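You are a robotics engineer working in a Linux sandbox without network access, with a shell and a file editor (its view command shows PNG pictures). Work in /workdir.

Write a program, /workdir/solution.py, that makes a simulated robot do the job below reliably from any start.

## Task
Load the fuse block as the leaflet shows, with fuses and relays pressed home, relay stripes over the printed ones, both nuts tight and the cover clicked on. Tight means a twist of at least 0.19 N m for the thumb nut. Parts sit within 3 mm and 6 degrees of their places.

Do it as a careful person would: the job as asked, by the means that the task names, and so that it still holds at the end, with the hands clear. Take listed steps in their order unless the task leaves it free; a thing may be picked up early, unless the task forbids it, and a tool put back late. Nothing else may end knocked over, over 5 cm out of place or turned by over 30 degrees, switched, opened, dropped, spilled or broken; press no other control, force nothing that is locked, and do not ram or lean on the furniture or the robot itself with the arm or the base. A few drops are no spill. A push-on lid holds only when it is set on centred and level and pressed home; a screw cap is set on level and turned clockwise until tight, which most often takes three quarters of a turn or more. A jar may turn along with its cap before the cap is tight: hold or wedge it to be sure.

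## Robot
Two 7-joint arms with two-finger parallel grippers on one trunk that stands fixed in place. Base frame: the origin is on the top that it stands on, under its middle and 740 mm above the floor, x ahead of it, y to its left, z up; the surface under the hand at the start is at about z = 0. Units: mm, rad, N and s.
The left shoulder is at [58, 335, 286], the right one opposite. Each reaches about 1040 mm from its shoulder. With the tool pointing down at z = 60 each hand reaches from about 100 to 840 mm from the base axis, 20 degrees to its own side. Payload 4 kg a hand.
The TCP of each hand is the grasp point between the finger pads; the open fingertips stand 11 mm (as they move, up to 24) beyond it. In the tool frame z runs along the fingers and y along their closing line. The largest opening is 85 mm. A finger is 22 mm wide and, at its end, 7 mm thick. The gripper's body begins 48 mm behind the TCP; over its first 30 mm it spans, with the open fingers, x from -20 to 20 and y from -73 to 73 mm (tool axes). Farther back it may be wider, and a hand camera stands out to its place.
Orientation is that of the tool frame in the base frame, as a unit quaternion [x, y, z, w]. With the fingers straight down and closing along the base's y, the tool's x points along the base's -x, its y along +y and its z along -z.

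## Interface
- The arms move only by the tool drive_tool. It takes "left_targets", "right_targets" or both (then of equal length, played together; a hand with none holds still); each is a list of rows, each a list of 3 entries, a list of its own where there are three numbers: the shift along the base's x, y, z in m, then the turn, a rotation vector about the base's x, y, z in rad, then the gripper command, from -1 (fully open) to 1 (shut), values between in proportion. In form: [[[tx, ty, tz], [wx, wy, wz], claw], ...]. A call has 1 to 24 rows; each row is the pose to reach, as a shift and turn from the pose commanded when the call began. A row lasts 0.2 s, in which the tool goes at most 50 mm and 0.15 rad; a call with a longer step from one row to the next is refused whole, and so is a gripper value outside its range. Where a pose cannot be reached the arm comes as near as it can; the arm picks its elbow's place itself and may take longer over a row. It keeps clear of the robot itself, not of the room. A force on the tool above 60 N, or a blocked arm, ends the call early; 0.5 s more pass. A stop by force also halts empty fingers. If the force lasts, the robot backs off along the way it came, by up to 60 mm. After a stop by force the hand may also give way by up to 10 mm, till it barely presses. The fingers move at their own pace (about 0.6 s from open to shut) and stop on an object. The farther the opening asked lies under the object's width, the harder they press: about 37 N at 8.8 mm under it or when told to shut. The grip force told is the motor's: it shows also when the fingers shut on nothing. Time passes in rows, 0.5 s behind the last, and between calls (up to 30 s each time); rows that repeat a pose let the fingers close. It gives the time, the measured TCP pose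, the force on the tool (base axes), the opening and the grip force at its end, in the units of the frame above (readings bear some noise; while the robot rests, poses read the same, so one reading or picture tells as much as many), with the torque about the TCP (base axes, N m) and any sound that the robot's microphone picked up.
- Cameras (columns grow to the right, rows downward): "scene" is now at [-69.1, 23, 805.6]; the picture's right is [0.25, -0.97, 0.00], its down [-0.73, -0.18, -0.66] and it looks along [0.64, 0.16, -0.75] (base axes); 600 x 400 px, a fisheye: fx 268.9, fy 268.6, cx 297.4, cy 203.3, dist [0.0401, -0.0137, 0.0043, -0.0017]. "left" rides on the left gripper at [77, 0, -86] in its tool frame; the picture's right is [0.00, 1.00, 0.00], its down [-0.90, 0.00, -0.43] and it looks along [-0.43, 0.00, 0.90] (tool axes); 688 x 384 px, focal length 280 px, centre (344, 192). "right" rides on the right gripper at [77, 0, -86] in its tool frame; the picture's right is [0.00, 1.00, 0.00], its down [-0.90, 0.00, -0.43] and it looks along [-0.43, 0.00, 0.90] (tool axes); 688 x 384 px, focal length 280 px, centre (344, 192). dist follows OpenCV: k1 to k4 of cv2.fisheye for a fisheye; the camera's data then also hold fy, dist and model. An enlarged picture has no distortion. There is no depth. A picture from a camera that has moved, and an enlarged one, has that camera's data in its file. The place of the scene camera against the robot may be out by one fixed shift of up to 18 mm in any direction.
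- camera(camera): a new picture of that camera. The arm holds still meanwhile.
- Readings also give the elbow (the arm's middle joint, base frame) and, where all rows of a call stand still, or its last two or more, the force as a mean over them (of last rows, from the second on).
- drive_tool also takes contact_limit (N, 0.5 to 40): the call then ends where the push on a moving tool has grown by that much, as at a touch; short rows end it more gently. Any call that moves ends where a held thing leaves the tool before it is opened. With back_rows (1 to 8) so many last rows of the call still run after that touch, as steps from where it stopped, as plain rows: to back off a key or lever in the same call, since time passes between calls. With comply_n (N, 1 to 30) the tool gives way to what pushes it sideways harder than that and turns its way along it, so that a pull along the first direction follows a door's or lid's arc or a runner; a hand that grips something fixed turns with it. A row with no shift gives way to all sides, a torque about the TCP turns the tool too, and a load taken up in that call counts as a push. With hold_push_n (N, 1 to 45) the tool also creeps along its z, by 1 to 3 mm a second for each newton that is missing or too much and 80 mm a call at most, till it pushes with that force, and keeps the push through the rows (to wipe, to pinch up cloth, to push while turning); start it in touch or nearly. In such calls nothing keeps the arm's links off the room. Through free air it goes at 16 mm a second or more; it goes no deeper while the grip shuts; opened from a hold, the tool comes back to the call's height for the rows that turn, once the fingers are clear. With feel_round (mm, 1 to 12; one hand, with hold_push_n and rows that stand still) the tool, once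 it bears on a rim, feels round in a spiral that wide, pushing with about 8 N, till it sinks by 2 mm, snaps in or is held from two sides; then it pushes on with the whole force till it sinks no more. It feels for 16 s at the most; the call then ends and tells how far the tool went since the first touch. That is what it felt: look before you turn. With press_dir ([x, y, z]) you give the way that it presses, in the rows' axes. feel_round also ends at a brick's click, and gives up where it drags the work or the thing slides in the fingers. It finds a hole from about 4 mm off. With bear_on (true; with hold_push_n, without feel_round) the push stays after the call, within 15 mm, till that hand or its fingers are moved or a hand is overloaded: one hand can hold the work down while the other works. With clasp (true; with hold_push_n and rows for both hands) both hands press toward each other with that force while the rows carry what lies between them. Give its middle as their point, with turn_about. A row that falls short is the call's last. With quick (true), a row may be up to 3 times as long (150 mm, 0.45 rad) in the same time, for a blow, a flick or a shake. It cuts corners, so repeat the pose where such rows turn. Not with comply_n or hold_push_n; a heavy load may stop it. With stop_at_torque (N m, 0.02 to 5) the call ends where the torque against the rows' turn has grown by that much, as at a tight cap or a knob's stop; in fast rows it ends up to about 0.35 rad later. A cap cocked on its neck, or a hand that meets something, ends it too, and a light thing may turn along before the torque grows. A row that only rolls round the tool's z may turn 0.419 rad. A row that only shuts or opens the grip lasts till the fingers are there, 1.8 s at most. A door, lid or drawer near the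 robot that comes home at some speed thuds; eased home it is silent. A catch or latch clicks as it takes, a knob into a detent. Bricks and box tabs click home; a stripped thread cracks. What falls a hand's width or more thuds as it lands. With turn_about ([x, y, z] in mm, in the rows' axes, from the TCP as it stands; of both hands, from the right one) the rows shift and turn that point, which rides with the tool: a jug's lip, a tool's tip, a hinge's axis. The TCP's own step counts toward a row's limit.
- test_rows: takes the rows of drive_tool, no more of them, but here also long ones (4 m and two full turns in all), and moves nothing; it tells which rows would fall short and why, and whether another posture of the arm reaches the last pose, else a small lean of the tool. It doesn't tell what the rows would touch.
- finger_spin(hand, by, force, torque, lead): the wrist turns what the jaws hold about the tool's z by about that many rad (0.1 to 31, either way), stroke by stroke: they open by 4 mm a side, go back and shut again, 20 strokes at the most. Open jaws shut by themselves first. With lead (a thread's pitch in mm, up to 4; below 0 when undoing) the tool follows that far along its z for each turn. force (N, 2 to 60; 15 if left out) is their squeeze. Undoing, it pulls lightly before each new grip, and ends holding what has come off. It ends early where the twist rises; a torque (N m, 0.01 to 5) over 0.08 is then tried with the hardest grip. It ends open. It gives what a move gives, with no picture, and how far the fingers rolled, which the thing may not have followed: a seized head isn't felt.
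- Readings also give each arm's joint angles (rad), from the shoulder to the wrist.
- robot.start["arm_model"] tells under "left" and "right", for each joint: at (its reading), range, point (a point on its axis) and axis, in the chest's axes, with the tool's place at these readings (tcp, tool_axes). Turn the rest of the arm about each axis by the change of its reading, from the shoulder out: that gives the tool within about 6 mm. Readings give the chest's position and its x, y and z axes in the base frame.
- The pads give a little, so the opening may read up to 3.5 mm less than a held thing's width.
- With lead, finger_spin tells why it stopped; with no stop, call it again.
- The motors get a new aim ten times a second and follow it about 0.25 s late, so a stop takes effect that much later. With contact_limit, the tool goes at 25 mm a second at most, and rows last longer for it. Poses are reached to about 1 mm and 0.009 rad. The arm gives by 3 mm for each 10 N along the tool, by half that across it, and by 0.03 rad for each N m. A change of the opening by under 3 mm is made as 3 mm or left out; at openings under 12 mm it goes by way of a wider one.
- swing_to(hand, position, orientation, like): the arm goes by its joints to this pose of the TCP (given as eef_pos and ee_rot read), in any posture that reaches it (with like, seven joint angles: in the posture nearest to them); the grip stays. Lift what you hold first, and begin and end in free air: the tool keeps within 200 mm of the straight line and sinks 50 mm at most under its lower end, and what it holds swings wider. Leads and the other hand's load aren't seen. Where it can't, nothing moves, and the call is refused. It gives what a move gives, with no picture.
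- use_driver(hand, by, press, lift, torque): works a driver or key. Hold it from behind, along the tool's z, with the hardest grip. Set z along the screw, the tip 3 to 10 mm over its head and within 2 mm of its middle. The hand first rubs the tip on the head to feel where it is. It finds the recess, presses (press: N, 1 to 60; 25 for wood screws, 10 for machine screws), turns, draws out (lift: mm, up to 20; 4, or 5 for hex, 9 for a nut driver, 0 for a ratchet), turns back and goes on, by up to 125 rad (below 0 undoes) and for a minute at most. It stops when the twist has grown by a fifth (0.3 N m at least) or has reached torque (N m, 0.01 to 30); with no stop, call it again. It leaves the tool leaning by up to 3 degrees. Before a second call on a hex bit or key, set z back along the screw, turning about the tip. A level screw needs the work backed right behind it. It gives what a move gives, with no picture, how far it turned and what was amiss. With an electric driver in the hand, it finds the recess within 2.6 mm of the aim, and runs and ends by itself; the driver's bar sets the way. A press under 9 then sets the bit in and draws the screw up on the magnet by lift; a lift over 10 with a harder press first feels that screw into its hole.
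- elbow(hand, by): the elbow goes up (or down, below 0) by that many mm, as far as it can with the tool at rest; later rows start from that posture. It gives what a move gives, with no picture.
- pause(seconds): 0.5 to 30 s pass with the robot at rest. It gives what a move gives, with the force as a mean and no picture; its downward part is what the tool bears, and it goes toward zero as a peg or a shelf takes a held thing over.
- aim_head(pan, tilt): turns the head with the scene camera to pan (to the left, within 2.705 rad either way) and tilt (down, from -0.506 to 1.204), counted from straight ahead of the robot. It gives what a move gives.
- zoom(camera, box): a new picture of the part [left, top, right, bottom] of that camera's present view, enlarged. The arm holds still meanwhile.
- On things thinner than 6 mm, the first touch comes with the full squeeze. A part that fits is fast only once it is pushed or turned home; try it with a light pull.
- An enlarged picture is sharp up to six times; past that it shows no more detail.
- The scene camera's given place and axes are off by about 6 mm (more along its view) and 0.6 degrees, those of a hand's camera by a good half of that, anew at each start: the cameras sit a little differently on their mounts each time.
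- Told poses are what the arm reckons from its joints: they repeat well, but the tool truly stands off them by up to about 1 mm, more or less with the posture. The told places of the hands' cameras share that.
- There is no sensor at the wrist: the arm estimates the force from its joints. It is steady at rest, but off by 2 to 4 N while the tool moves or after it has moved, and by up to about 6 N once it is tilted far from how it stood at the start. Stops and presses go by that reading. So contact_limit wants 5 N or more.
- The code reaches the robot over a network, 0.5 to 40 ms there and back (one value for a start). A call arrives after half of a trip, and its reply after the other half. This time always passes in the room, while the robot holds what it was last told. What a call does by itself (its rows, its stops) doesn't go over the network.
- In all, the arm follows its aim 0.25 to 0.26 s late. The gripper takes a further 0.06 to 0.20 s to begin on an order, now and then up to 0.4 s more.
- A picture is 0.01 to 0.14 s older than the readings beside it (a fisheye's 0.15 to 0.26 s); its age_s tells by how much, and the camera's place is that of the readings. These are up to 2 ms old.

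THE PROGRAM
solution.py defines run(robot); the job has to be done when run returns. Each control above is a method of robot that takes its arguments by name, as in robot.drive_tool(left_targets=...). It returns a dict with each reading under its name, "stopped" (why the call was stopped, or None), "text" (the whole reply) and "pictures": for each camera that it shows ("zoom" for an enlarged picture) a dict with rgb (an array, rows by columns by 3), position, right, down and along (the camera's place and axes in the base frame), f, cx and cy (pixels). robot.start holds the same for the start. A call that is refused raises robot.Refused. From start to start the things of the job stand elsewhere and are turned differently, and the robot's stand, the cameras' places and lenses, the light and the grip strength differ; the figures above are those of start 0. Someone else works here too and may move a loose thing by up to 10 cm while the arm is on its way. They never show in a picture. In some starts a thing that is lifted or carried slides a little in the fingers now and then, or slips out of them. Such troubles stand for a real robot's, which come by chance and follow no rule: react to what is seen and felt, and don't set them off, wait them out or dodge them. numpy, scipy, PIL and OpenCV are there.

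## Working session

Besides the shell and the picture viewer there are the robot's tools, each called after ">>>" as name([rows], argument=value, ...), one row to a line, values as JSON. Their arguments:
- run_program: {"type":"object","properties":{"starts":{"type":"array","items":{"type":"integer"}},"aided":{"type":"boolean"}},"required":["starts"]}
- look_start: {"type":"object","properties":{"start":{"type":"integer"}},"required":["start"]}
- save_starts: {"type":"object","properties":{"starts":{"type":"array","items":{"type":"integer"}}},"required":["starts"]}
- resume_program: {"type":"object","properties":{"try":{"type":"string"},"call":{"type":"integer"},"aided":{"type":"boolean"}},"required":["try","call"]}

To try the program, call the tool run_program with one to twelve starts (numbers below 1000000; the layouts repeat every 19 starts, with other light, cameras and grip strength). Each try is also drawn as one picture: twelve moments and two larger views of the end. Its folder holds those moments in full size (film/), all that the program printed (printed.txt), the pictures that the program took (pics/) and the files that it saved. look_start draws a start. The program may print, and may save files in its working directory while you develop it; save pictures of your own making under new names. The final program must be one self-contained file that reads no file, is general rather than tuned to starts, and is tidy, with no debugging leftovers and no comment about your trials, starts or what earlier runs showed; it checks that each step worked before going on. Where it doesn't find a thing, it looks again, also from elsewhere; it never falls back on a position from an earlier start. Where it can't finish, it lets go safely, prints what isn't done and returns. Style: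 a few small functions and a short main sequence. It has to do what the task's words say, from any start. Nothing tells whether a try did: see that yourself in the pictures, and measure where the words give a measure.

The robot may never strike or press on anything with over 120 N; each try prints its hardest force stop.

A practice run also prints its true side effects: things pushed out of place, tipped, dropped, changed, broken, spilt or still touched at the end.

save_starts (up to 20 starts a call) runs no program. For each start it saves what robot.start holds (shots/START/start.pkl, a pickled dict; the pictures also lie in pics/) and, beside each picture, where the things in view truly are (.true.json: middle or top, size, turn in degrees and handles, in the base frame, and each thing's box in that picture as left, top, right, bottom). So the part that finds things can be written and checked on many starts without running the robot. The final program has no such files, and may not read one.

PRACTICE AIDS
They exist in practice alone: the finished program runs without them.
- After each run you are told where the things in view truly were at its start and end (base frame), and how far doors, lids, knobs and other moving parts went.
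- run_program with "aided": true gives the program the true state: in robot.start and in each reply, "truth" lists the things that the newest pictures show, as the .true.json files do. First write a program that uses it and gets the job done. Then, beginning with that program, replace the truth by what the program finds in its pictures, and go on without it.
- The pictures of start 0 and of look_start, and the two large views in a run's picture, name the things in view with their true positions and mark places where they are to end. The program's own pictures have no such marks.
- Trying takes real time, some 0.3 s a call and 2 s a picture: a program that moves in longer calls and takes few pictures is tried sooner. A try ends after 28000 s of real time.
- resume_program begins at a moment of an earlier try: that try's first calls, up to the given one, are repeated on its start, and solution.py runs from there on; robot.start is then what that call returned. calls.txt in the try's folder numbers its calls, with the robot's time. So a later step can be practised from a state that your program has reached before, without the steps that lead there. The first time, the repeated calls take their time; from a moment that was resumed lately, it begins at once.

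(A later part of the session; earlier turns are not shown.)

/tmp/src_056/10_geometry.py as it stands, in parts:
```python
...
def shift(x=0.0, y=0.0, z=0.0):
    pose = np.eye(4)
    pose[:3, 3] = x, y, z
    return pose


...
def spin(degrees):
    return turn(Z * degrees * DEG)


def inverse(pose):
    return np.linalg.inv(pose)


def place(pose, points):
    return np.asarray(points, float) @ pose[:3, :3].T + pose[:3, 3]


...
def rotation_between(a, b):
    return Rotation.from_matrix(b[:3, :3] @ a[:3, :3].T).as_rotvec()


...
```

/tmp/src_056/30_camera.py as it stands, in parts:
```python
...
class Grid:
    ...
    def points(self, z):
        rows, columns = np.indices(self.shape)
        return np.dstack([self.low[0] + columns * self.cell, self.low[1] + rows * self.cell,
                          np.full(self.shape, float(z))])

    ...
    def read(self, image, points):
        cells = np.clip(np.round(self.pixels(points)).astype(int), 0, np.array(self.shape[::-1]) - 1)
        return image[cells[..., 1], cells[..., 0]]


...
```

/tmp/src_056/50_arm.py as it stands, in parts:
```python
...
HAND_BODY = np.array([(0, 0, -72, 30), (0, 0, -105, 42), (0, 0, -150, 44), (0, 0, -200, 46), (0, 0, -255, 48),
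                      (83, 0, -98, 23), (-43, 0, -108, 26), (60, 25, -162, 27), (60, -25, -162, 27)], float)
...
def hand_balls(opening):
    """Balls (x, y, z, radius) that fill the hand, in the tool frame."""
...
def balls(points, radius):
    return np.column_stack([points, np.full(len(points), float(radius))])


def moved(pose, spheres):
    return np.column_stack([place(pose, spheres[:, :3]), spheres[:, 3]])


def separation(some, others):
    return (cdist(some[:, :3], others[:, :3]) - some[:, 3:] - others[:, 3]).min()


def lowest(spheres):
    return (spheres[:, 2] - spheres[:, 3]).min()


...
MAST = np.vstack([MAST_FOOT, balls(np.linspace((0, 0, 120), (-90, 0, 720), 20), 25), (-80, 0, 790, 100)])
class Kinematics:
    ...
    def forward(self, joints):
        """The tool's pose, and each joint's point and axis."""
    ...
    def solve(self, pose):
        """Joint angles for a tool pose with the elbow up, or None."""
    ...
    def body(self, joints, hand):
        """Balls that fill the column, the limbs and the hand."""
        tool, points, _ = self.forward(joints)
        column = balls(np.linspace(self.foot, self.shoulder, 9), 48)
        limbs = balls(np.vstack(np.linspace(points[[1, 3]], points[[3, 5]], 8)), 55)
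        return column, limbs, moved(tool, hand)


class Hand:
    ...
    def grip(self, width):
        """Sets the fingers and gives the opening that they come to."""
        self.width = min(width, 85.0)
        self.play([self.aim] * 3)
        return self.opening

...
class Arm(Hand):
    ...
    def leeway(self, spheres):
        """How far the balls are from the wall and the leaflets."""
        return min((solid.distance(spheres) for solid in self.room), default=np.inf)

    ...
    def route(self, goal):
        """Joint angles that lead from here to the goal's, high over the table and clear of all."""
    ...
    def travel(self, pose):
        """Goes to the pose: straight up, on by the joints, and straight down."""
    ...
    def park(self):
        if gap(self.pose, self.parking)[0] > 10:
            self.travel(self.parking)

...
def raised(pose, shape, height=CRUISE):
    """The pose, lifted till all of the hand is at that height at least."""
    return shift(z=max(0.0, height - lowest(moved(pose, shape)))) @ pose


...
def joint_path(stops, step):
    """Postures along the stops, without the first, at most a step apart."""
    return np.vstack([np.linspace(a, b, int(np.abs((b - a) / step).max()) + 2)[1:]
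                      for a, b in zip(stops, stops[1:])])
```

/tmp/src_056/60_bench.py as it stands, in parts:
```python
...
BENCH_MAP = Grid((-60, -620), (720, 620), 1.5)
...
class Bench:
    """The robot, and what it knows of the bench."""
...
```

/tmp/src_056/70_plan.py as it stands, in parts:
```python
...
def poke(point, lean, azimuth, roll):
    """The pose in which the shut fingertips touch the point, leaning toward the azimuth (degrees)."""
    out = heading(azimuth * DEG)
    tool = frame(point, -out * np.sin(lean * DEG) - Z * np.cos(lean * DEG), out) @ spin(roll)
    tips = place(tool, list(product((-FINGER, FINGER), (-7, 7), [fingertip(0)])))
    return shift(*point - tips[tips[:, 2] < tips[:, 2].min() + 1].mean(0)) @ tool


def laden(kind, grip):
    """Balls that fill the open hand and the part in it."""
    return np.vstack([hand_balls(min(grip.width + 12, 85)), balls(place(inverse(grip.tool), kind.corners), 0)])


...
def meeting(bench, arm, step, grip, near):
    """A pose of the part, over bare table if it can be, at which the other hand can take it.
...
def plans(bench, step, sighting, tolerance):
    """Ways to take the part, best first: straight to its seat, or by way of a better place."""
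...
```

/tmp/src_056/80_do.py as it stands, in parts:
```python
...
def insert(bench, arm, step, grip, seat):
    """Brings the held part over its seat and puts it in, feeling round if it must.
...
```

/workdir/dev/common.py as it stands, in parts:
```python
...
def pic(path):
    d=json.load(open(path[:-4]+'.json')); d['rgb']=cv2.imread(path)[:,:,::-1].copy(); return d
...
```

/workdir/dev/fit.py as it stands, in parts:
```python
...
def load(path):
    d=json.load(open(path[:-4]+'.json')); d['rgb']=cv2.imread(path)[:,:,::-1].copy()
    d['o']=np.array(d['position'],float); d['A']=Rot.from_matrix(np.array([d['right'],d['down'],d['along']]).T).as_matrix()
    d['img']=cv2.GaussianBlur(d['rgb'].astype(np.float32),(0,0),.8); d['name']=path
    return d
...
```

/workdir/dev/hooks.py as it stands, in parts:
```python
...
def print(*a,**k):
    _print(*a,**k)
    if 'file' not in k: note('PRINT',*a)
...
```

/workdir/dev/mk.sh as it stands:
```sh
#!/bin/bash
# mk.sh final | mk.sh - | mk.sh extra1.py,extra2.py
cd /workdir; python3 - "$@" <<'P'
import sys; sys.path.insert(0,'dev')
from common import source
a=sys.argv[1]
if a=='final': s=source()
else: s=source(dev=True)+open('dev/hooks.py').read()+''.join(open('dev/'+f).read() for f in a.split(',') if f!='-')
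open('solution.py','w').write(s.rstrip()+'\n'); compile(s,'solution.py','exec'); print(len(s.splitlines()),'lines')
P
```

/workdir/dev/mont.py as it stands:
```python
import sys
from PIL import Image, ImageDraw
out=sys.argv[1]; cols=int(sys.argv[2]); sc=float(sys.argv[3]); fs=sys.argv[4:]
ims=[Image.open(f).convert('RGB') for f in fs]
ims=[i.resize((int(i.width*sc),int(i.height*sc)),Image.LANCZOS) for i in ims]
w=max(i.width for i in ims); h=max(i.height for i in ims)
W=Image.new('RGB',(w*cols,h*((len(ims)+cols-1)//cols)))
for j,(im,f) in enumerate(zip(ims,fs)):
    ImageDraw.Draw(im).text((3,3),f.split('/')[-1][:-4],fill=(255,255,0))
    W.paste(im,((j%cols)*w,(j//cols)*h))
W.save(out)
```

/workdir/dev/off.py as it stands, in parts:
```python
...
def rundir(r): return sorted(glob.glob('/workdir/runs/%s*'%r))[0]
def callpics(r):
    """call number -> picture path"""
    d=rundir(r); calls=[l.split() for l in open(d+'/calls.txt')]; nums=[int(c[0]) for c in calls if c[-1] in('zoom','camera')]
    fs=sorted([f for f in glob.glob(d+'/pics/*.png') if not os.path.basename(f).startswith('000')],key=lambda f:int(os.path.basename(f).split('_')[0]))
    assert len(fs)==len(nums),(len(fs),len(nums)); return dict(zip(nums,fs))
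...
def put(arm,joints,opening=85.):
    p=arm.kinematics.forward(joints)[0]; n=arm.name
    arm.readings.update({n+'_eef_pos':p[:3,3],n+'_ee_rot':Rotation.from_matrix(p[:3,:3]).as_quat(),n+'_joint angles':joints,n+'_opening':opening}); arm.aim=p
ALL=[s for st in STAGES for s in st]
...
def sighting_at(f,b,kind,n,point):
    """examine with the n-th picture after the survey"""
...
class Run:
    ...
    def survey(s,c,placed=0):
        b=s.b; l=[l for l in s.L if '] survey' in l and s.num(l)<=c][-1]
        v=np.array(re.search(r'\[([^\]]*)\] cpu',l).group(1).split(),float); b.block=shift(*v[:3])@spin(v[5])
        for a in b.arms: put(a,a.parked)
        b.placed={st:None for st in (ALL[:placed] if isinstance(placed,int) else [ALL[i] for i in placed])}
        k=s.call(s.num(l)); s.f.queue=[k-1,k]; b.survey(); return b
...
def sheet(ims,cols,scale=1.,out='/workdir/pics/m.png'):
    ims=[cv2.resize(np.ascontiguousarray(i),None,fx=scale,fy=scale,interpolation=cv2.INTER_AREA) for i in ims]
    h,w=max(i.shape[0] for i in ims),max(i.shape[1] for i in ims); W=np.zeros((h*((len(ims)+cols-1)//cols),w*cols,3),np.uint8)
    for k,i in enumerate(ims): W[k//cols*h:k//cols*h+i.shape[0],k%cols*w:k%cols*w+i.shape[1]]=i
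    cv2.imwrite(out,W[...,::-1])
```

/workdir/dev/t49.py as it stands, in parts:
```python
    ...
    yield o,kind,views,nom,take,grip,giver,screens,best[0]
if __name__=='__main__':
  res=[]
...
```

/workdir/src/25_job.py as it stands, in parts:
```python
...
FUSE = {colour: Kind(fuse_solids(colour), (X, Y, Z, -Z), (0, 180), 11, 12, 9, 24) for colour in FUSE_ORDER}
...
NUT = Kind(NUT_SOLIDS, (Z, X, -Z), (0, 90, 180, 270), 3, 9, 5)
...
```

```bash
cd /workdir && cat dev/common.py dev/off.py; grep -l "drags\|plans(" dev/t*.py; ls runs/056_start118 runs/056_start118/pics | head -30; tail -5 runs/056_start118/calls.txt | cut -c1-250; ls shots | head -30
```

```text
import glob, json, sys, os, time
import numpy as np, cv2
np.set_printoptions(precision=2, suppress=True, linewidth=200)
def source(upto=99,dev=False):
    s=''.join(open(f).read() for f in sorted(glob.glob('/workdir/src/*.py')) if int(os.path.basename(f)[:2])<=upto)
    return s if dev else ''.join(l for l in s.splitlines(True) if not l.rstrip().endswith('#dev'))
def pic(path):
    d=json.load(open(path[:-4]+'.json')); d['rgb']=cv2.imread(path)[:,:,::-1].copy(); return d
def save(path,im): cv2.imwrite(path,np.clip(im,0,255).astype(np.uint8)[:,:,::-1])
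def tile(ims,cols):
    h=max(i.shape[0] for i in ims); w=max(i.shape[1] for i in ims); W=np.zeros((h*((len(ims)+cols-1)//cols),w*cols,3),np.uint8)
    for j,i in enumerate(ims): W[(j//cols)*h:(j//cols)*h+i.shape[0],(j%cols)*w:(j%cols)*w+i.shape[1]]=np.clip(i,0,255)
    return W
DATA=sorted(glob.glob('/workdir/runs/011_*')+glob.glob('/workdir/runs/012_*'))
import sys,pickle,re; sys.path.insert(0,'/workdir/dev')
from common import *
import builtins
exec(source(dev=True))
def note(*a): print(*[round(x,2) if isinstance(x,float) else x for x in a])
def note_survey(*a): pass
def note_call(*a): pass
def note_plan(*a): pass
def note_block(*a): pass
def note_fit(tag,kind,pose,view,q,*more,screens=()): print(tag,'q',round(q,2),place(pose,kind.middle).round(1),upward(pose),*more)
def rundir(r): return sorted(glob.glob('/workdir/runs/%s*'%r))[0]
def callpics(r):
    """call number -> picture path"""
    d=rundir(r); calls=[l.split() for l in open(d+'/calls.txt')]; nums=[int(c[0]) for c in calls if c[-1] in('zoom','camera')]
    fs=sorted([f for f in glob.glob(d+'/pics/*.png') if not os.path.basename(f).startswith('000')],key=lambda f:int(os.path.basename(f).split('_')[0]))
    assert len(fs)==len(nums),(len(fs),len(nums)); return dict(zip(nums,fs))
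class Fake:
    class Refused(Exception): pass
    def __init__(s,r):
        s.dir=rundir(r); s.layout=int(s.dir.split('start')[-1])%19
        s.start=pickle.load(open('/workdir/shots/%d/start.pkl'%s.layout,'rb')); s.pics=callpics(r); s.queue=[]
        s.start['pictures']={n:pic(s.dir+'/pics/000_%s.png'%n) for n in('scene','left','right')}
    def aim_head(s,**k): pass
    def camera(s,**k): return {'pictures':{'scene':pic(s.pics[2])}}
    def zoom(s,**k):
        p=pic(s.pics[s.queue.pop(0)]); p['position']=np.array(p['position']); return {'pictures':{'zoom':p}}
def put(arm,joints,opening=85.):
    p=arm.kinematics.forward(joints)[0]; n=arm.name
    arm.readings.update({n+'_eef_pos':p[:3,3],n+'_ee_rot':Rotation.from_matrix(p[:3,:3]).as_quat(),n+'_joint angles':joints,n+'_opening':opening}); arm.aim=p
ALL=[s for st in STAGES for s in st]
def bench_at(r,call,seated=0):
    f=Fake(r); b=Bench(f); b.park=lambda:None
    for a in b.arms: put(a,a.parked)
    L=open(f.dir+'/log.txt').read()
    m=re.search(r'calibrated .*\] \[([^\]]*)\]\n',L); b.offset=np.array(m.group(1).split(),float)
    m=re.search(r'\[%d\|\d+\] survey d\d+ \[([^\]]*)\]'%call,L); v=np.array(m.group(1).split(),float); b.block=shift(*v[:3])@spin(v[5])
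    b.seated=ALL[:seated] if isinstance(seated,int) else [ALL[i] for i in seated]
    b.find_furniture_later=b.seated
    k=max(k for k in f.pics if k<=call and k-1 in f.pics); f.queue=[k-1,k]; b.survey()
    b.placed={s:None for s in b.seated}; f.queue=[k-1,k]; b.survey()
    f.later=sorted(j for j in f.pics if j>k)
    return f,b
def sighting_at(f,b,kind,n,point):
    """examine with the n-th picture after the survey"""
    p=pic(f.pics[f.later[n]]); arm=b.arms[0]
    best=min(b.arms,key=lambda a:abs(length(np.array(point)-a.kinematics.foot)-380))
    v=View(p,best.gains); tool=v.told@inverse(CAMERA); j=best.kinematics.solve(tool)
    if j is not None: put(best,j)
    g=globals(); old=g['look_at']; g['look_at']=lambda *a:(best,v)
    try: return examine(b,kind,np.array(point,float),5)
    finally: g['look_at']=old
def put_tool(arm,tool,opening):
    j=arm.kinematics.solve(tool); n=arm.name
    if j is not None: arm.readings[n+'_joint angles']=j
    arm.readings.update({n+'_eef_pos':tool[:3,3],n+'_ee_rot':Rotation.from_matrix(tool[:3,:3]).as_quat(),n+'_opening':opening}); arm.aim=tool
class Run:
    """A finished try: its log, its pictures by log call number, its calibrated bench."""
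    def __init__(s,r):
        s.r=r; s.dir=rundir(r); s.L=open(s.dir+'/log.txt').read().splitlines(); s.P=callpics(r)
        s.refused=[s.num(l) for l in s.L if 'swing refused' in l]
        s.surveys=[s.num(l) for l in s.L if '] survey' in l]
        s.f=Fake(r); b=s.b=Bench(s.f); b.park=lambda:None
        b.offset=np.array(re.search(r'calibrated .*\] \[([^\]]*)\]\n','\n'.join(s.L)).group(1).split(),float)
        s.survey(s.surveys[1]); c=s.dir+'/corr.pkl'
        if not os.path.exists(c):
            out={}
            for arm in b.arms:
                S=[]
                for l in s.L:
                    if 'calibration view '+arm.name in l:
                        v=s.view(s.num(l),arm); pose,q=b.search_block(BLOCK,[v],b.block,45,(-3,0,3),arm.fingers()); S+=[(v,pose)]*int(q>0.6)
                out[arm.name]=calibrate(S)[0]
            pickle.dump(out,open(c,'wb'))
        for arm in b.arms: arm.correction=pickle.load(open(c,'rb'))[arm.name]
    def num(s,l): return int(re.match(r'\[(\d+)\|',l).group(1))
    def call(s,c): c-=sum(x<=c for x in s.refused); return max(k for k in s.P if k<=c)
    def survey(s,c,placed=0):
        b=s.b; l=[l for l in s.L if '] survey' in l and s.num(l)<=c][-1]
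        v=np.array(re.search(r'\[([^\]]*)\] cpu',l).group(1).split(),float); b.block=shift(*v[:3])@spin(v[5])
        for a in b.arms: put(a,a.parked)
        b.placed={st:None for st in (ALL[:placed] if isinstance(placed,int) else [ALL[i] for i in placed])}
        k=s.call(s.num(l)); s.f.queue=[k-1,k]; b.survey(); return b
    def arm(s,c):
        tool=View(pic(s.P[s.call(c)])).told@inverse(CAMERA); return None
    def view(s,c,arm,opening=85.):
        v=View(pic(s.P[s.call(c)]),arm.gains,arm.correction); put(arm.other,arm.other.parked); put_tool(arm,v.told@inverse(CAMERA),opening); return v
def overlay(view,solids,pose,screens=(),text=''):
    im=np.clip(view.rgb,0,255).astype(np.uint8)
    try:
        for a in view.project(edge_points(solids,pose,view,screens,1.5)[0]): cv2.circle(im,tuple((a*16).astype(int).tolist()),14,(255,0,255),-1,cv2.LINE_AA,4)
    except ValueError: pass
    cv2.putText(im,text,(5,22),0,0.7,(255,255,0),2); return im
def sheet(ims,cols,scale=1.,out='/workdir/pics/m.png'):
    ims=[cv2.resize(np.ascontiguousarray(i),None,fx=scale,fy=scale,interpolation=cv2.INTER_AREA) for i in ims]
    h,w=max(i.shape[0] for i in ims),max(i.shape[1] for i in ims); W=np.zeros((h*((len(ims)+cols-1)//cols),w*cols,3),np.uint8)
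    for k,i in enumerate(ims): W[k//cols*h:k//cols*h+i.shape[0],k%cols*w:k%cols*w+i.shape[1]]=i
    cv2.imwrite(out,W[...,::-1])
dev/t23.py
dev/t30.py
dev/t43.py
dev/t64.py
runs/056_start118:
calls.txt
film
film.png
pics
printed.txt
solution.py

runs/056_start118/pics:
000_left.json
000_left.png
000_right.json
000_right.png
000_scene.json
000_scene.png
002_scene.json
002_scene.png
008_zoom.json
008_zoom.png
009_zoom.json
009_zoom.png
014_zoom.json
014_zoom.png
018_zoom.json
018_zoom.png
022_zoom.json
022_zoom.png
025_zoom.json
025_zoom.png
037_zoom.json
790 1373.3 s drive_tool
791 1376.2 s swing_to
792 1378.9 s swing_to
793 1381.6 s swing_to
794 1382.3 s drive_tool
0
1
10
11
12
13
14
15
16
17
18
2
3
4
5
6
7
8
9
```

>>> save_starts(starts=[113,115,118])

```text
shots/113: start.pkl, pics/000_scene.true.json, pics/000_right.true.json, pics/000_left.true.json
shots/115: start.pkl, pics/000_scene.true.json, pics/000_right.true.json, pics/000_left.true.json
shots/118: start.pkl, pics/000_scene.true.json, pics/000_right.true.json, pics/000_left.true.json
```

```bash
cd /workdir && cat src/20_shapes.py | sed -n 1,200p | grep -n "def resting" -A14; grep -n "NUT_SOLIDS" -B2 -A6 src/20_shapes.py; grep -n "def fuse_solids" -A12 src/20_shapes.py; tail -100 runs/056_start118/calls.txt | awk '{print $1,$2,$4}' | tr '\n' ';'
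```

```text
74-                + [box("brass", a - 0.5, b - 0.5, -12, 0, x, y) for a, b, x, y in BLADES])
75-LINK_SOLIDS = [box("purple", 18, 18, 2, 15), box("metal", 68, 18, 0, 2)]
76:NUT_SOLIDS = [disc("brass", 26, 4, 14)] + [disc("dark", 6.3, z, z + 0.01) for z in (0, 14)]
77-PULLER_SOLIDS = [stack("ivory", [(12, 18, 13), (12, 18, 36), (9, 15, 38)]), box("ivory", 8.8, 15.6, 0, 13)]
78-COVER_SOLIDS = [box("clear", 187, 41, 0, 30)] + [box("dark", 120, 1.6, 29.6, 30.4, 0, y) for y in (-14, 14)]
79-
80-
68:def fuse_solids(colour):
69-    return ([stack(colour, [(7.6, 27.4, 0), (8.8, 28.6, 1.5), (9.2, 30, 19.5), (9.2, 30, 22)])]
70-            + [box("metal", 0.8, 8, -12.3, 0, 0, y) for y in (-8, 8)])
71-
72-
73-RELAY_SOLIDS = ([box("black", 27.7, 27.7, 0.2, 25.9), mark("white", 25, 4, 26, 0, 10.5)]
74-                + [box("brass", a - 0.5, b - 0.5, -12, 0, x, y) for a, b, x, y in BLADES])
75-LINK_SOLIDS = [box("purple", 18, 18, 2, 15), box("metal", 68, 18, 0, 2)]
76-NUT_SOLIDS = [disc("brass", 26, 4, 14)] + [disc("dark", 6.3, z, z + 0.01) for z in (0, 14)]
77-PULLER_SOLIDS = [stack("ivory", [(12, 18, 13), (12, 18, 36), (9, 15, 38)]), box("ivory", 8.8, 15.6, 0, 13)]
78-COVER_SOLIDS = [box("clear", 187, 41, 0, 30)] + [box("dark", 120, 1.6, 29.6, 30.4, 0, y) for y in (-14, 14)]
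79-
80-
695 1211.8 swing_to;696 1213.0 drive_tool;697 1213.0 zoom;698 1215.3 drive_tool;699 1216.2 drive_tool;700 1219.1 swing_to;701 1221.8 swing_to;702 1224.5 swing_to;703 1225.2 drive_tool;704 1225.2 zoom;705 1225.2 zoom;706 1229.5 swing_to;707 1232.2 swing_to;708 1234.8 swing_to;709 1235.5 drive_tool;710 1235.5 zoom;711 1237.8 drive_tool;712 1238.7 drive_tool;713 1241.5 swing_to;714 1244.3 swing_to;715 1246.9 swing_to;716 1247.7 drive_tool;717 1247.7 zoom;718 1247.7 zoom;719 1252.0 swing_to;720 1254.7 swing_to;721 1257.3 swing_to;722 1258.0 drive_tool;723 1258.0 zoom;724 1260.4 drive_tool;725 1261.3 drive_tool;726 1264.1 swing_to;727 1266.8 swing_to;728 1269.5 swing_to;729 1270.2 drive_tool;730 1270.2 zoom;731 1270.2 zoom;732 1274.2 swing_to;733 1276.9 swing_to;734 1279.5 swing_to;735 1280.2 drive_tool;736 1280.3 zoom;737 1282.6 drive_tool;738 1283.5 drive_tool;739 1286.3 swing_to;740 1289.1 swing_to;741 1291.8 swing_to;742 1292.5 drive_tool;743 1292.5 zoom;744 1292.5 zoom;745 1296.7 swing_to;746 1299.3 swing_to;747 1302.1 swing_to;748 1302.8 drive_tool;749 1302.8 zoom;750 1305.1 drive_tool;751 1306.0 drive_tool;752 1308.8 swing_to;753 1311.5 swing_to;754 1314.2 swing_to;755 1314.9 drive_tool;756 1314.9 zoom;757 1314.9 zoom;758 1318.8 swing_to;759 1321.5 swing_to;760 1324.1 swing_to;761 1324.8 drive_tool;762 1324.8 zoom;763 1327.1 drive_tool;764 1328.0 drive_tool;765 1330.9 swing_to;766 1333.6 swing_to;767 1336.3 swing_to;768 1337.0 drive_tool;769 1337.0 zoom;770 1337.0 zoom;771 1341.2 swing_to;772 1343.9 swing_to;773 1346.7 swing_to;774 1347.4 drive_tool;775 1347.4 zoom;776 1349.7 drive_tool;777 1350.6 drive_tool;778 1353.5 swing_to;779 1356.2 swing_to;780 1358.9 swing_to;781 1359.6 drive_tool;782 1359.6 zoom;783 1359.6 zoom;784 1364.0 swing_to;785 1366.6 swing_to;786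 1369.3 swing_to;787 1370.0 drive_tool;788 1370.0 zoom;789 1372.4 drive_tool;790 1373.3 drive_tool;791 1376.2 swing_to;792 1378.9 swing_to;793 1381.6 swing_to;794 1382.3 drive_tool;
```

```bash
cd /workdir && grep -n "def resting" -A12 src/*.py; grep -n "def disc" -A8 src/*.py
cat > dev/t70.py <<'P'
exec(open('/workdir/dev/off.py').read())
class Fake2(Fake):
    def __init__(s,r):
        s.dir=rundir(r); n=int(s.dir.split('start')[-1])
        s.start=pickle.load(open('/workdir/shots/%d/start.pkl'%n,'rb')); s.pics=callpics(r); s.queue=[]
def last(r,block,placed):
    f=Fake2(r); b=Bench(f); b.park=lambda:None
    for a in b.arms: put(a,a.parked)
    b.block=shift(*block[:2])@spin(block[2]); b.placed={s:None for s in ALL[:placed]}
    k=max(k for k in f.pics if k-1 in f.pics and json.load(open(f.pics[k][:-4]+'.json'))['position'][2]>700); f.queue=[k-1,k]; b.survey()
    f.later=sorted(j for j in f.pics if j>k); return f,b
if __name__=='__main__':
  for r,block,placed,kind,pt in (('056_start118',(303,-56,-89),7,FUSE['red'],(21,-65,0)),('056_start113',(293,-51,-92),14,NUT,(116,-327,0))):
    f,b=last(r,block,placed); print(r,f.later,b.block[:3,3],[a.kinematics.foot for a in b.arms])
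    sheet([pic(f.pics[k])['rgb'] for k in f.later[-4:]],2,1,'/workdir/pics/m%s.png'%r[-3:])
P
python3 dev/t70.py; python3 dev/mont.py pics/m.png 2 0.8 pics/m118.png pics/m113.png
```

```text
src/42_search.py:121:def resting(solids, up, point, degrees):
src/42_search.py-122-    """The pose with this axis up, lying on the point's level, the body's middle over the point."""
src/42_search.py-123-    pose = spin(degrees) @ inverse(frame(np.zeros(3), up, np.roll(up, 1)))
src/42_search.py-124-    lowest = min(place(pose, solid.corners)[:, 2].min() for solid in solids)
src/42_search.py-125-    return shift(*point - place(pose, solids[0].corners.mean(0)) * (1, 1, 0) - lowest * Z) @ pose
src/42_search.py-126-
src/42_search.py-127-
src/20_shapes.py:48:def disc(colour, diameter, low, high, x=0.0, y=0.0):
src/20_shapes.py-49-    return Solid(colour, [heading(angle * DEG) * diameter / 2 + (x, y, z)
src/20_shapes.py-50-                          for angle in range(0, 360, 15) for z in (low, high)])
src/20_shapes.py-51-
src/20_shapes.py-52-
src/20_shapes.py-53-BLADES = [(7, 1.6, 0, 8), (1.6, 7, 8.4, 0), (1.6, 7, -8.4, 0), (1.6, 7, 0, -7.5)]
src/20_shapes.py-54-SLOTS = [(-92 + 20 * i, -31) for i in range(9)]
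src/20_shapes.py-55-SOCKETS = [(-90, 30), (-48, 30), (-6, 30)]
src/20_shapes.py-56-STUDS = [(42, 30), (92, 30)]
find 0.77
056_start118 [788] [298.9  -60.13   0.  ] [array([ 59.9, 329.9,   0. ]), array([  59.9, -330.1,    0. ])]
find 0.77
056_start113 [2178, 2180, 2183, 2191] [294.2  -51.41   0.  ] [array([ 59.87, 330.02,   0.  ]), array([  60.13, -329.98,    0.  ])]
```

View /workdir/pics/m.png

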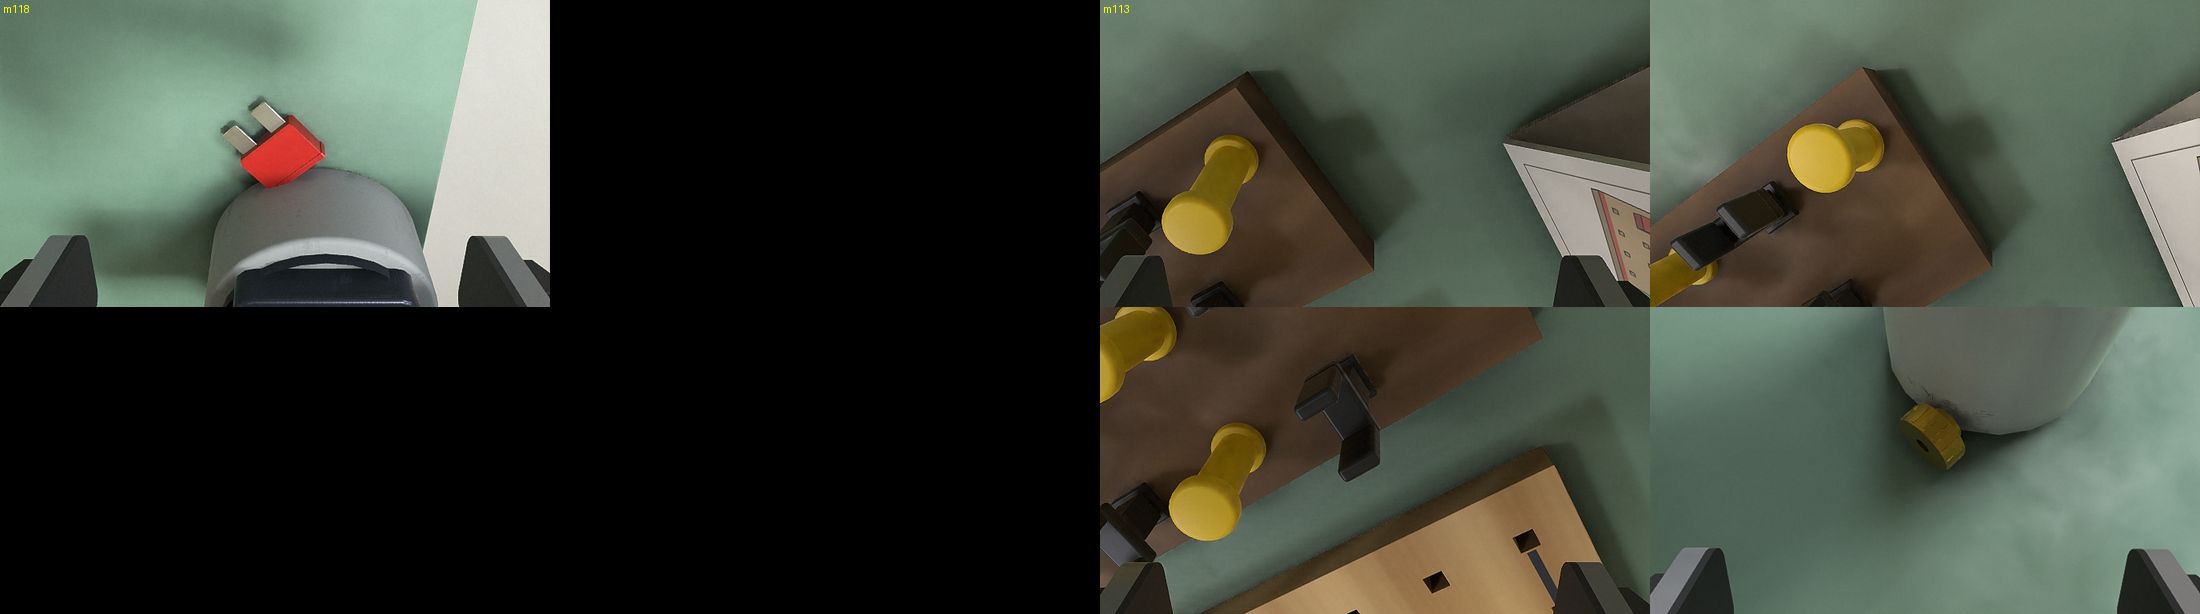

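```bash
cd /workdir && cat > dev/t71.py <<'P'
__name__='x'
exec(open('/workdir/dev/t70.py').read())
def parts(arm,joints,shape):
    column,limbs,hand=arm.kinematics.body(joints,shape); *its,ih=arm.other.kinematics.body(arm.other.parked,hand_balls(85)); own=np.vstack([limbs,hand])
    return np.array([separation(own,MAST),separation(hand,column)-14,separation(own,np.vstack(its))-24,arm.leeway(own)])
for r,block,placed,kind,pt in (('056_start118',(303,-56,-89),7,FUSE['red'],(21,-65,0)),('056_start113',(293,-51,-92),14,NUT,(116,-327,0))):
    f,b=last(r,block,placed); s=sighting_at(f,b,kind,-1,pt); print(s.pose.round(2),s.level,s.trust)
    pose=s.pose; crown = np.append(place(pose, kind.middle)[:2], place(pose, kind.solids[0].corners)[:, 2].max()); print('crown',crown)
    for arm in b.arms:
      for lean in (0,20,35,45,55,65):
        res=[]
        for az,roll in product(range(0,360,15),(0,180,90,270)):
            tool=poke(crown,lean,az,roll); js=[arm.kinematics.solve(t) for t in (tool,raised(tool,hand_balls(0)))]
            if any(j is None for j in js): continue
            p=[parts(arm,j,hand_balls(0)) for j in js]; res.append((round(np.min(p),1),az,roll,p[0].round(0),p[1].round(0),round(lowest(moved(tool,HAND_BODY)))))
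        res.sort(key=lambda e:-e[0]); print(arm.name,lean,len(res),*res[:2])
P
python3 dev/t71.py
python3 - <<'P'
import sys; sys.path.insert(0,'/workdir/dev')
from common import *
d='/workdir/runs/056_start115'
calls=[l.split() for l in open(d+'/calls.txt')]; nums=[c for c in calls if c[-1] in('zoom','camera')]
fs=sorted([f for f in glob.glob(d+'/pics/*.json') if not os.path.basename(f).startswith('000')],key=lambda f:int(os.path.basename(f).split('_')[0]))
for c,f in zip(nums,fs):
    if 200<float(c[1])<420:
        j=json.load(open(f)); print(c[0],c[1],np.round(j['position']),np.round(j['along'],2))
print([ (c[0],c[1],c[3]) for c in calls if 280<float(c[1])<345])
P
```

```text
find 0.77
examine q 0.86 [ 16.  -58.7   4.6] [1. 0. 0.] 411.133056640625 0.6331943 True
[[ -0.     0.74  -0.67  23.2 ]
 [ -0.     0.67   0.74 -66.68]
 [  1.     0.     0.     4.62]
 [  0.     0.     0.     1.  ]] 0 1
crown [ 16.03 -58.68   9.29]
left 0 92 (np.float64(-11.1), 60, 180, array([-11., 264., 115., 410.]), array([ -2., 264., 110., 455.]), 76) (np.float64(-11.1), 150, 270, array([-11., 264., 115., 410.]), array([ -2., 264., 110., 455.]), 76)
left 20 91 (np.float64(-2.3), 330, 90, array([ -2., 283.,  80., 386.]), array([ 12., 283.,  78., 430.]), 72) (np.float64(-3.7), 285, 0, array([ -4., 298.,  45., 402.]), array([ 12., 298.,  48., 445.]), 74)
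left 35 76 (np.float64(2.1), 345, 90, array([  2., 279.,  80., 339.]), array([ 20., 279.,  80., 383.]), 62) (np.float64(1.4), 330, 90, array([  1., 301.,  63., 353.]), array([ 20., 300.,  63., 397.]), 62)
left 45 72 (np.float64(3.2), 345, 90, array([  3., 286.,  76., 282.]), array([ 21., 286.,  76., 326.]), 52) (np.float64(3.2), 345, 270, array([  3., 249., 111., 282.]), array([ 21., 250., 112., 326.]), 52)
left 55 62 (np.float64(4.6), 315, 270, array([  5., 322.,  41., 288.]), array([ 23., 321.,  39., 333.]), 40) (np.float64(4.5), 315, 90, array([  4., 325.,  19., 288.]), array([ 23., 325.,  19., 333.]), 40)
left 65 44 (np.float64(6.5), 315, 90, array([  6., 326.,  12., 245.]), array([ 29., 326.,  12., 298.]), 26) (np.float64(6.5), 315, 270, array([  7., 326.,  43., 245.]), array([ 29., 326.,  43., 298.]), 26)
right 0 92 (np.float64(-11.1), 60, 180, array([-11., 125., 254., 410.]), array([ -1., 124., 254., 450.]), 76) (np.float64(-11.1), 150, 270, array([-11., 125., 254., 410.]), array([ -1., 124., 254., 450.]), 76)
right 20 58 (np.float64(-5.6), 210, 270, array([ -6., 101., 286., 416.]), array([ -2., 100., 286., 451.]), 72) (np.float64(-15.4), 15, 270, array([-15., 152., 206., 383.]), array([  5., 152., 206., 427.]), 72)
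right 35 57 (np.float64(3.0), 210, 270, array([  3.,  92., 308., 419.]), array([ 20.,  92., 308., 452.]), 62) (np.float64(2.1), 345, 90, array([  2.,  90., 269., 339.]), array([ 20.,  90., 269., 383.]), 62)
right 45 57 (np.float64(3.5), 210, 90, array([  4., 126., 295., 420.]), array([ 21., 127., 295., 452.]), 52) (np.float64(3.5), 210, 270, array([  4.,  90., 313., 421.]), array([ 21.,  90., 313., 452.]), 52)
right 55 56 (np.float64(4.4), 345, 90, array([  4.,  84., 283., 228.]), array([ 22.,  84., 282., 273.]), 40) (np.float64(4.3), 345, 270, array([  4., 121., 246., 228.]), array([ 22., 120., 246., 273.]), 40)
right 65 58 (np.float64(5.5), 345, 90, array([  6.,  83., 288., 178.]), array([ 27.,  83., 288., 231.]), 26) (np.float64(5.5), 345, 270, array([  5., 120., 251., 178.]), array([ 27., 120., 251., 231.]), 26)
find 0.77
examine q 0.87 [ 116.9 -327.4   13. ] [1. 0. 0.] 126.1912841796875 0.41374192 True
[[   0.     -0.26    0.97  108.18]
 [  -0.     -0.97   -0.26 -325.11]
 [   1.     -0.     -0.     13.  ]
 [   0.      0.      0.      1.  ]] 0 1
crown [ 116.88 -327.44   26.  ]
left 0 92 (np.float64(-73.8), 15, 270, array([ 63., 493., -74., 311.]), array([ 67., 493., -72., 347.]), 92) (np.float64(-73.8), 30, 0, array([ 63., 524., -74., 295.]), array([ 67., 524., -72., 331.]), 92)
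left 20 57 (np.float64(-36.0), 60, 90, array([104., 479., -35., 278.]), array([112., 485., -36., 314.]), 89) (np.float64(-36.1), 60, 270, array([104., 471., -35., 308.]), array([112., 471., -36., 344.]), 89)
left 35 43 (np.float64(-23.5), 30, 270, array([144., 472., -23., 257.]), array([149., 472., -24., 293.]), 79) (np.float64(-23.6), 15, 90, array([140., 520., -24., 243.]), array([144., 520., -23., 279.]), 79)
left 45 50 (np.float64(-20.8), 60, 270, array([140., 405., -21., 272.]), array([157., 404., -21., 308.]), 69) (np.float64(-20.8), 75, 90, array([125., 374., -21., 254.]), array([128., 374., -21., 290.]), 69)
left 55 45 (np.float64(-19.3), 15, 90, array([164., 519., -19., 133.]), array([168., 519., -19., 169.]), 57) (np.float64(-19.3), 15, 270, array([164., 482., -19., 133.]), array([168., 482., -19., 169.]), 57)
left 65 44 (np.float64(-17.2), 15, 90, array([171., 519., -17.,  83.]), array([176., 519., -16., 128.]), 43) (np.float64(-17.2), 15, 270, array([171., 482., -17.,  83.]), array([176., 482., -16., 127.]), 43)
right 0 0
right 20 0
right 35 0
right 45 27 (np.float64(-10.8), 300, 90, array([263., -11., 533., 273.]), array([263., -10., 533., 309.]), 69) (np.float64(-10.8), 300, 270, array([263., -11., 533., 244.]), array([263., -10., 533., 281.]), 69)
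right 55 45 (np.float64(-9.3), 0, 90, array([266.,  -9., 535., 127.]), array([266.,  -9., 535., 163.]), 57) (np.float64(-9.3), 0, 270, array([240.,  -9., 500., 127.]), array([249.,  -9., 500., 163.]), 57)
right 65 57 (np.float64(-7.2), 0, 90, array([266.,  -7., 535.,  78.]), array([266.,  -6., 535., 121.]), 43) (np.float64(-7.2), 0, 270, array([247.,  -7., 503.,  78.]), array([255.,  -6., 503., 121.]), 43)
105 200.3 [441. 264. 206.] [-0.21  0.36 -0.91]
108 214.2 [302. 360. 166.] [ 0.42 -0.07 -0.9 ]
120 241.4 [230. 168. 191.] [-0.    0.94 -0.33]
136 265.0 [286. 114. 189.] [ 0.01 -0.43 -0.9 ]
156 290.6 [-86.   0. 785.] [ 0.45 -0.   -0.89]
157 290.6 [-86.   0. 785.] [ 0.45 -0.   -0.89]
161 299.5 [109. 167. 225.] [ 0.07 -0.04 -1.  ]
164 303.6 [ 38. 182. 165.] [ 0.42 -0.11 -0.9 ]
179 329.9 [-86.   0. 785.] [ 0.45 -0.   -0.89]
180 329.9 [-86.   0. 785.] [ 0.45 -0.   -0.89]
183 335.2 [379. 235. 300.] [-0.21  0.37 -0.91]
189 346.1 [ 93.  39. 226.] [ 0.08 -0.04 -1.  ]
196 363.1 [208.  51. 145.] [-0.64 -0.13 -0.76]
211 389.6 [-86.   0. 785.] [ 0.45 -0.   -0.89]
212 389.6 [-86.   0. 785.] [ 0.45 -0.   -0.89]
216 397.6 [ 92. 108. 225.] [ 0.08 -0.05 -1.  ]
219 405.3 [109. 190. 164.] [ 0.   -0.43 -0.9 ]
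[('149', '280.3', 'drive_tool'), ('150', '282.1', 'drive_tool'), ('151', '283.0', 'drive_tool'), ('152', '283.9', 'drive_tool'), ('153', '286.9', 'swing_to'), ('154', '289.8', 'swing_to'), ('155', '290.5', 'drive_tool'), ('156', '290.6', 'zoom'), ('157', '290.6', 'zoom'), ('158', '295.1', 'swing_to'), ('159', '298.2', 'swing_to'), ('160', '299.5', 'drive_tool'), ('161', '299.5', 'zoom'), ('162', '302.1', 'swing_to'), ('163', '303.6', 'drive_tool'), ('164', '303.6', 'zoom'), ('165', '304.4', 'drive_tool'), ('166', '306.8', 'drive_tool'), ('167', '308.3', 'drive_tool'), ('168', '310.1', 'drive_tool'), ('169', '312.2', 'swing_to'), ('170', '317.9', 'swing_to'), ('171', '319.3', 'drive_tool'), ('172', '320.6', 'drive_tool'), ('173', '321.2', 'drive_tool'), ('174', '322.5', 'drive_tool'), ('175', '323.5', 'drive_tool'), ('176', '326.3', 'swing_to'), ('177', '329.1', 'swing_to'), ('178', '329.9', 'drive_tool'), ('179', '329.9', 'zoom'), ('180', '329.9', 'zoom'), ('181', '334.0', 'swing_to'), ('182', '335.2', 'drive_tool'), ('183', '335.2', 'zoom'), ('184', '338.3', 'swing_to'), ('185', '339.0', 'drive_tool'), ('186', '341.9', 'swing_to'), ('187', '344.8', 'swing_to')]
```

```bash
cd /workdir && cat dev/hooks.py | head -40; cat > dev/_probe.py <<'P'

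def run(robot):
    b = Bench(robot); b.survey(); L, R = b.arms
    def probe(arm, point, inward, lean, az, roll, count=22):
        tool = poke(np.array(point, float), lean, az, roll)
        arm.width = 0
        try:
            arm.travel(shift(z=70) @ tool)
        except Trouble as t:
            print(arm.name, point, lean, az, roll, "travel", t); return
        name = arm.name + "_targets"
        poses = [shift(*2 * i * np.array(inward)) @ tool for i in range(count)]
        rows = [[((p - arm.aim)[:3, 3] / 1000).round(5).tolist(), rotation_between(arm.aim, p).tolist(), 1.0] for p in poses]
        try:
            text = robot.test_rows(**{name: rows})["text"]
        except robot.Refused as e:
            text = "refused " + str(e)
        print(arm.name, point, lean, az, roll, "::", text[:700])
    probe(R, (0, -90, 9), (0, 1, 0), 35, 270, 90)
    probe(R, (64, -64, 9), (-.707, .707, 0), 35, 315, 90)
    probe(R, (90, 0, 9), (-1, 0, 0), 45, 0, 90)
    probe(R, (150, -330, 20), (-1, 0, 0), 55, 0, 90)
    probe(R, (150, -330, 20), (-1, 0, 0), 45, 300, 90)
    R.park()
    probe(L, (150, -330, 20), (-1, 0, 0), 45, 15, 90)
    probe(L, (150, -330, 20), (-1, 0, 0), 45, 75, 90)
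    probe(L, (60, -240, 20), (0, -1, 0), 45, 75, 90)
    L.park()
P
dev/mk.sh _probe.py
```

```text
# ---- development hooks
import time as _time
np.set_printoptions(precision=2, suppress=True, linewidth=250)
_S={'n':0,'calls':0,'truth':None,'t':0,'k':0}
_LOG=open('log.txt','w')
def note(*a):
    print('[%d|%.0f]'%(_S['calls'],_S['t']),*[round(x,2) if isinstance(x,float) else x for x in a],file=_LOG,flush=True)
_print=print
def print(*a,**k):
    _print(*a,**k)
    if 'file' not in k: note('PRINT',*a)
def note_call(arm,control,reply):
    _S['t']=reply.get('time_s',_S['t'])
    if 'truth' in reply: _S['truth']=reply['truth']
    extra=[l for l in reply['text'].splitlines() if not l.split(':')[0].startswith(('left_','right_','chest','head','time_s','truth','left joints','right joints','stops so far'))]
    if control!='zoom' and (reply['stopped'] or any(extra)): note('  call',arm.name,control,' | '.join(extra).replace('the force on the tool changed by as much as was asked; the commanded pose now lies on the row\'s line, as far along as the tool got','CONTACT')[:260])
def _save(tag,im):
    _S['n']+=1; name='d%03d_%s.jpg'%(_S['n'],tag.replace(' ','')); cv2.imwrite(name,np.clip(im,0,255).astype(np.uint8)[:,:,::-1]); return name[:4]
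def _overlay(view,solids,pose,screens=()):
    im=np.clip(view.rgb,0,255).astype(np.uint8)
    try: p,n,o=edge_points(solids,pose,view,screens,1.5)
    except ValueError: return im
    for a in view.project(p): cv2.circle(im,tuple((a*16).astype(int).tolist()),14,(255,0,255),-1,cv2.LINE_AA,4)
    return im
def _short(x):
    return np.append(x[:3,3],np.degrees(rotation_between(np.eye(4),x))).round(1) if getattr(x,'shape',0)==(4,4) else x
def note_fit(tag,kind,pose,view,q,*more,screens=()):
    note(tag,_save(tag,_overlay(view,kind.solids,pose,screens)),'q',float(q),'at',place(pose,kind.middle).round(1),'up',upward(pose),*[_short(m) for m in more])
def note_block(bench,pose,view,q,screens,solids):
    note('block',_save('block',_overlay(view,solids,pose,screens)),'q',float(q),_short(inverse(bench.block)@pose))
def note_survey(bench,views):
    t=bench.top; im=t.rgb*(.35+.65*t.seen[...,None]); note('survey',_save('survey',np.rot90(im)[:,::-1]),_short(bench.block),'cpu',_time.process_time())
def note_plan(step,plan):
    note('PLAN',step.name,plan.arm.name,'w',plan.grip.width,'m',plan.margin,'z',(plan.pose@plan.grip.tool)[:3,2],'landing',None if plan.landing is None else (plan.landing[:3,3].round(),upward(plan.landing)))
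class _Count:
    def __init__(s,r): s._r=r
    def __getattr__(s,k):
        f=getattr(s._r,k)
        if k in('start','Refused'): return f
1974 lines
```

>>> run_program(starts=[113], aided=true)

```text
start 113: the program ran to its end; ended at 82 s after 46 calls; force stops 0; side effects: none; picture: runs/058_start113/film.png
truly, at the start (base frame, mm): fuse block middle [295.0, -49.0, 23.0], turned -92.0 degrees; main fuse link middle [146.0, -378.0, 8.0], turned -161.0 degrees; yellow fuse middle [290.0, 310.0, 5.0], turned -169.0 degrees; red fuse middle [94.0, 105.0, 5.0], turned 177.0 degrees; green fuse middle [411.0, 283.0, 5.0], turned -89.0 degrees; blue fuse middle [16.0, 201.0, 5.0], turned -121.0 degrees; yellow fuse middle [406.0, 108.0, 5.0], turned 89.0 degrees; orange fuse middle [154.0, 175.0, 5.0], turned 102.0 degrees; green fuse middle [131.0, -24.0, 5.0], turned 83.0 degrees; red fuse middle [478.0, 231.0, 5.0], turned -76.0 degrees; blue fuse middle [438.0, 172.0, 5.0], turned -168.0 degrees; relay middle [195.0, 65.0, 14.0], turned -62.0 degrees; relay middle [136.0, -211.0, 14.0], turned 166.0 degrees; relay middle [192.0, -277.0, 14.0], turned 139.0 degrees; thumb nut middle [117.0, -108.0, 7.0], turned 23.0 degrees; thumb nut middle [260.0, -368.0, 7.0], turned 152.0 degrees
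truly, at the end (base frame, mm): fuse block middle [295.0, -49.0, 23.0], turned -92.0 degrees; main fuse link middle [146.0, -378.0, 8.0], turned -161.0 degrees; yellow fuse middle [290.0, 310.0, 5.0], turned -169.0 degrees; red fuse middle [94.0, 105.0, 5.0], turned 177.0 degrees; green fuse middle [411.0, 283.0, 5.0], turned -89.0 degrees; blue fuse middle [16.0, 201.0, 5.0], turned -121.0 degrees; yellow fuse middle [406.0, 108.0, 5.0], turned 89.0 degrees; orange fuse middle [154.0, 175.0, 5.0], turned 102.0 degrees; green fuse middle [131.0, -24.0, 5.0], turned 83.0 degrees; red fuse middle [478.0, 231.0, 5.0], turned -76.0 degrees; blue fuse middle [438.0, 172.0, 5.0], turned -168.0 degrees; relay middle [195.0, 65.0, 14.0], turned -62.0 degrees; relay middle [136.0, -211.0, 14.0], turned 166.0 degrees; relay middle [192.0, -277.0, 14.0], turned 139.0 degrees; thumb nut middle [117.0, -108.0, 7.0], turned 23.0 degrees; thumb nut middle [260.0, -368.0, 7.0], turned 152.0 degrees
right (0, -90, 9) 35 270 90 travel out of reach
right (64, -64, 9) 35 315 90 travel out of reach
right (90, 0, 9) 45 0 90 :: right hand would fall short: row 18, 19, 20, 21, 22 (row 18: the arm would meet the robot's body; short by 5.0 mm and 0.0 rad; no clear posture reaches the last pose from here)
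right (150, -330, 20) 55 0 90 :: right hand would fall short: row 16, 17, 18, 19, 20, 21, 22 (row 16: the arm would meet the robot's body; short by 4.0 mm and 0.0 rad; no clear posture reaches the last pose from here)
right (150, -330, 20) 45 300 90 :: right hand would fall short: row 13, 14, 15, 16, 17, 18, 19, 20, 21, 22 (row 13: the arm would meet the robot's body; short by 4.0 mm and 0.0 rad; no clear posture reaches the last pose from here)
left (150, -330, 20) 45 15 90 :: left hand would fall short: row 14, 15, 16, 17, 18, 19, 20, 21, 22 (row 14: the arm would meet the robot's body; short by 3.0 mm and 0.0 rad; no clear posture reaches the last pose from here)
left (150, -330, 20) 45 75 90 :: left hand would fall short: row 13, 14, 15, 16, 17, 18, 19, 20, 21, 22 (row 13: the arm would meet the robot's body; short by 4.0 mm and 0.0 rad; no clear posture reaches the last pose from here)
left (60, -240, 20) 45 75 90 :: left hand would fall short: row 17, 18, 19, 20, 21, 22 (row 17: the arm would meet the robot's body; short by 4.0 mm and 0.0 rad; no clear posture reaches the last pose from here)
```

```bash
cd /workdir && cat > dev/t72.py <<'P'
__name__='x'
exec(open('/workdir/dev/t70.py').read())
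f=Fake2('056_start115'); b=Bench(f); b.park=lambda:None
for a in b.arms: put(a,a.parked)
b.block=shift(323,-55)@spin(-88); b.placed={s:None for s in ALL[:1]}
f.queue=[156,157]; b.survey(); f.later=[161,164]
kind=FUSE['red']; step=ALL[1]
s=sighting_at(f,b,kind,0,(122,162,0))
for a in b.arms: put(a,a.parked)
p=next(plans(b,step,s,15)); arm=p.arm; tool=p.pose@p.grip.tool; print(arm.name,tool.round(1),p.landing)
arm.load=balls(place(inverse(p.grip.tool),kind.corners),0); put(arm,arm.kinematics.solve(raised(tool,laden(kind,p.grip))),30)
m=meeting(b,arm,step,p.grip,arm.pose[:3,3]); print(m[:3,3])
goal=arm.kinematics.solve(raised(m@p.grip.tool,arm.shape)); r=arm.route(goal); print(arm.joints,r)
for j in joint_path([arm.joints,*r],0.25): print(arm.kinematics.forward(j)[0][:3,3].round(),end=' ')
print('green edge', [BENCH_MAP.points(0)[...,1][~b.off_limits & (abs(BENCH_MAP.points(0)[...,0]-x)<5)].max() for x in (100,300,500)])
sheet([pic(f.pics[k])['rgb'] for k in (157,156,179,180)],2,1)
P
python3 dev/t72.py
```

```text
find 0.84
examine q 0.98 [126.3 159.    4.6] [1. 0. 0.] 276.3490295410156 0.49260077 True
right [[ -1.    0.3  -0.  112.1]
 [  0.3   1.   -0.  162.7]
 [  0.   -0.   -1.   24.7]
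 [  0.    0.    0.    1. ]] None
[200. 310. 130.]
[ 1.46  0.62  0.    1.6  -0.    0.93  1.42] [[ 1.15  0.49  0.    1.33 -0.    0.99  1.42]
 [ 1.03  0.5   0.    1.48 -1.09  0.67  0.36]
 [ 0.92  0.52  0.    1.64 -2.19  0.36 -0.69]
 [ 1.24  0.65  0.    1.91 -2.19  0.29 -0.69]]
[205. 207. 202.] [308. 221. 287.] [276. 246. 285.] [253. 272. 294.] [242. 298. 309.] [244. 321. 328.] [259. 339. 349.] [285. 351. 366.] [320. 356. 379.] [360. 351. 384.] [402. 338. 381.] [443. 317. 370.] [322. 326. 248.] [200. 293. 141.] green edge [np.float64(553.0), np.float64(554.5), np.float64(556.0)]
```

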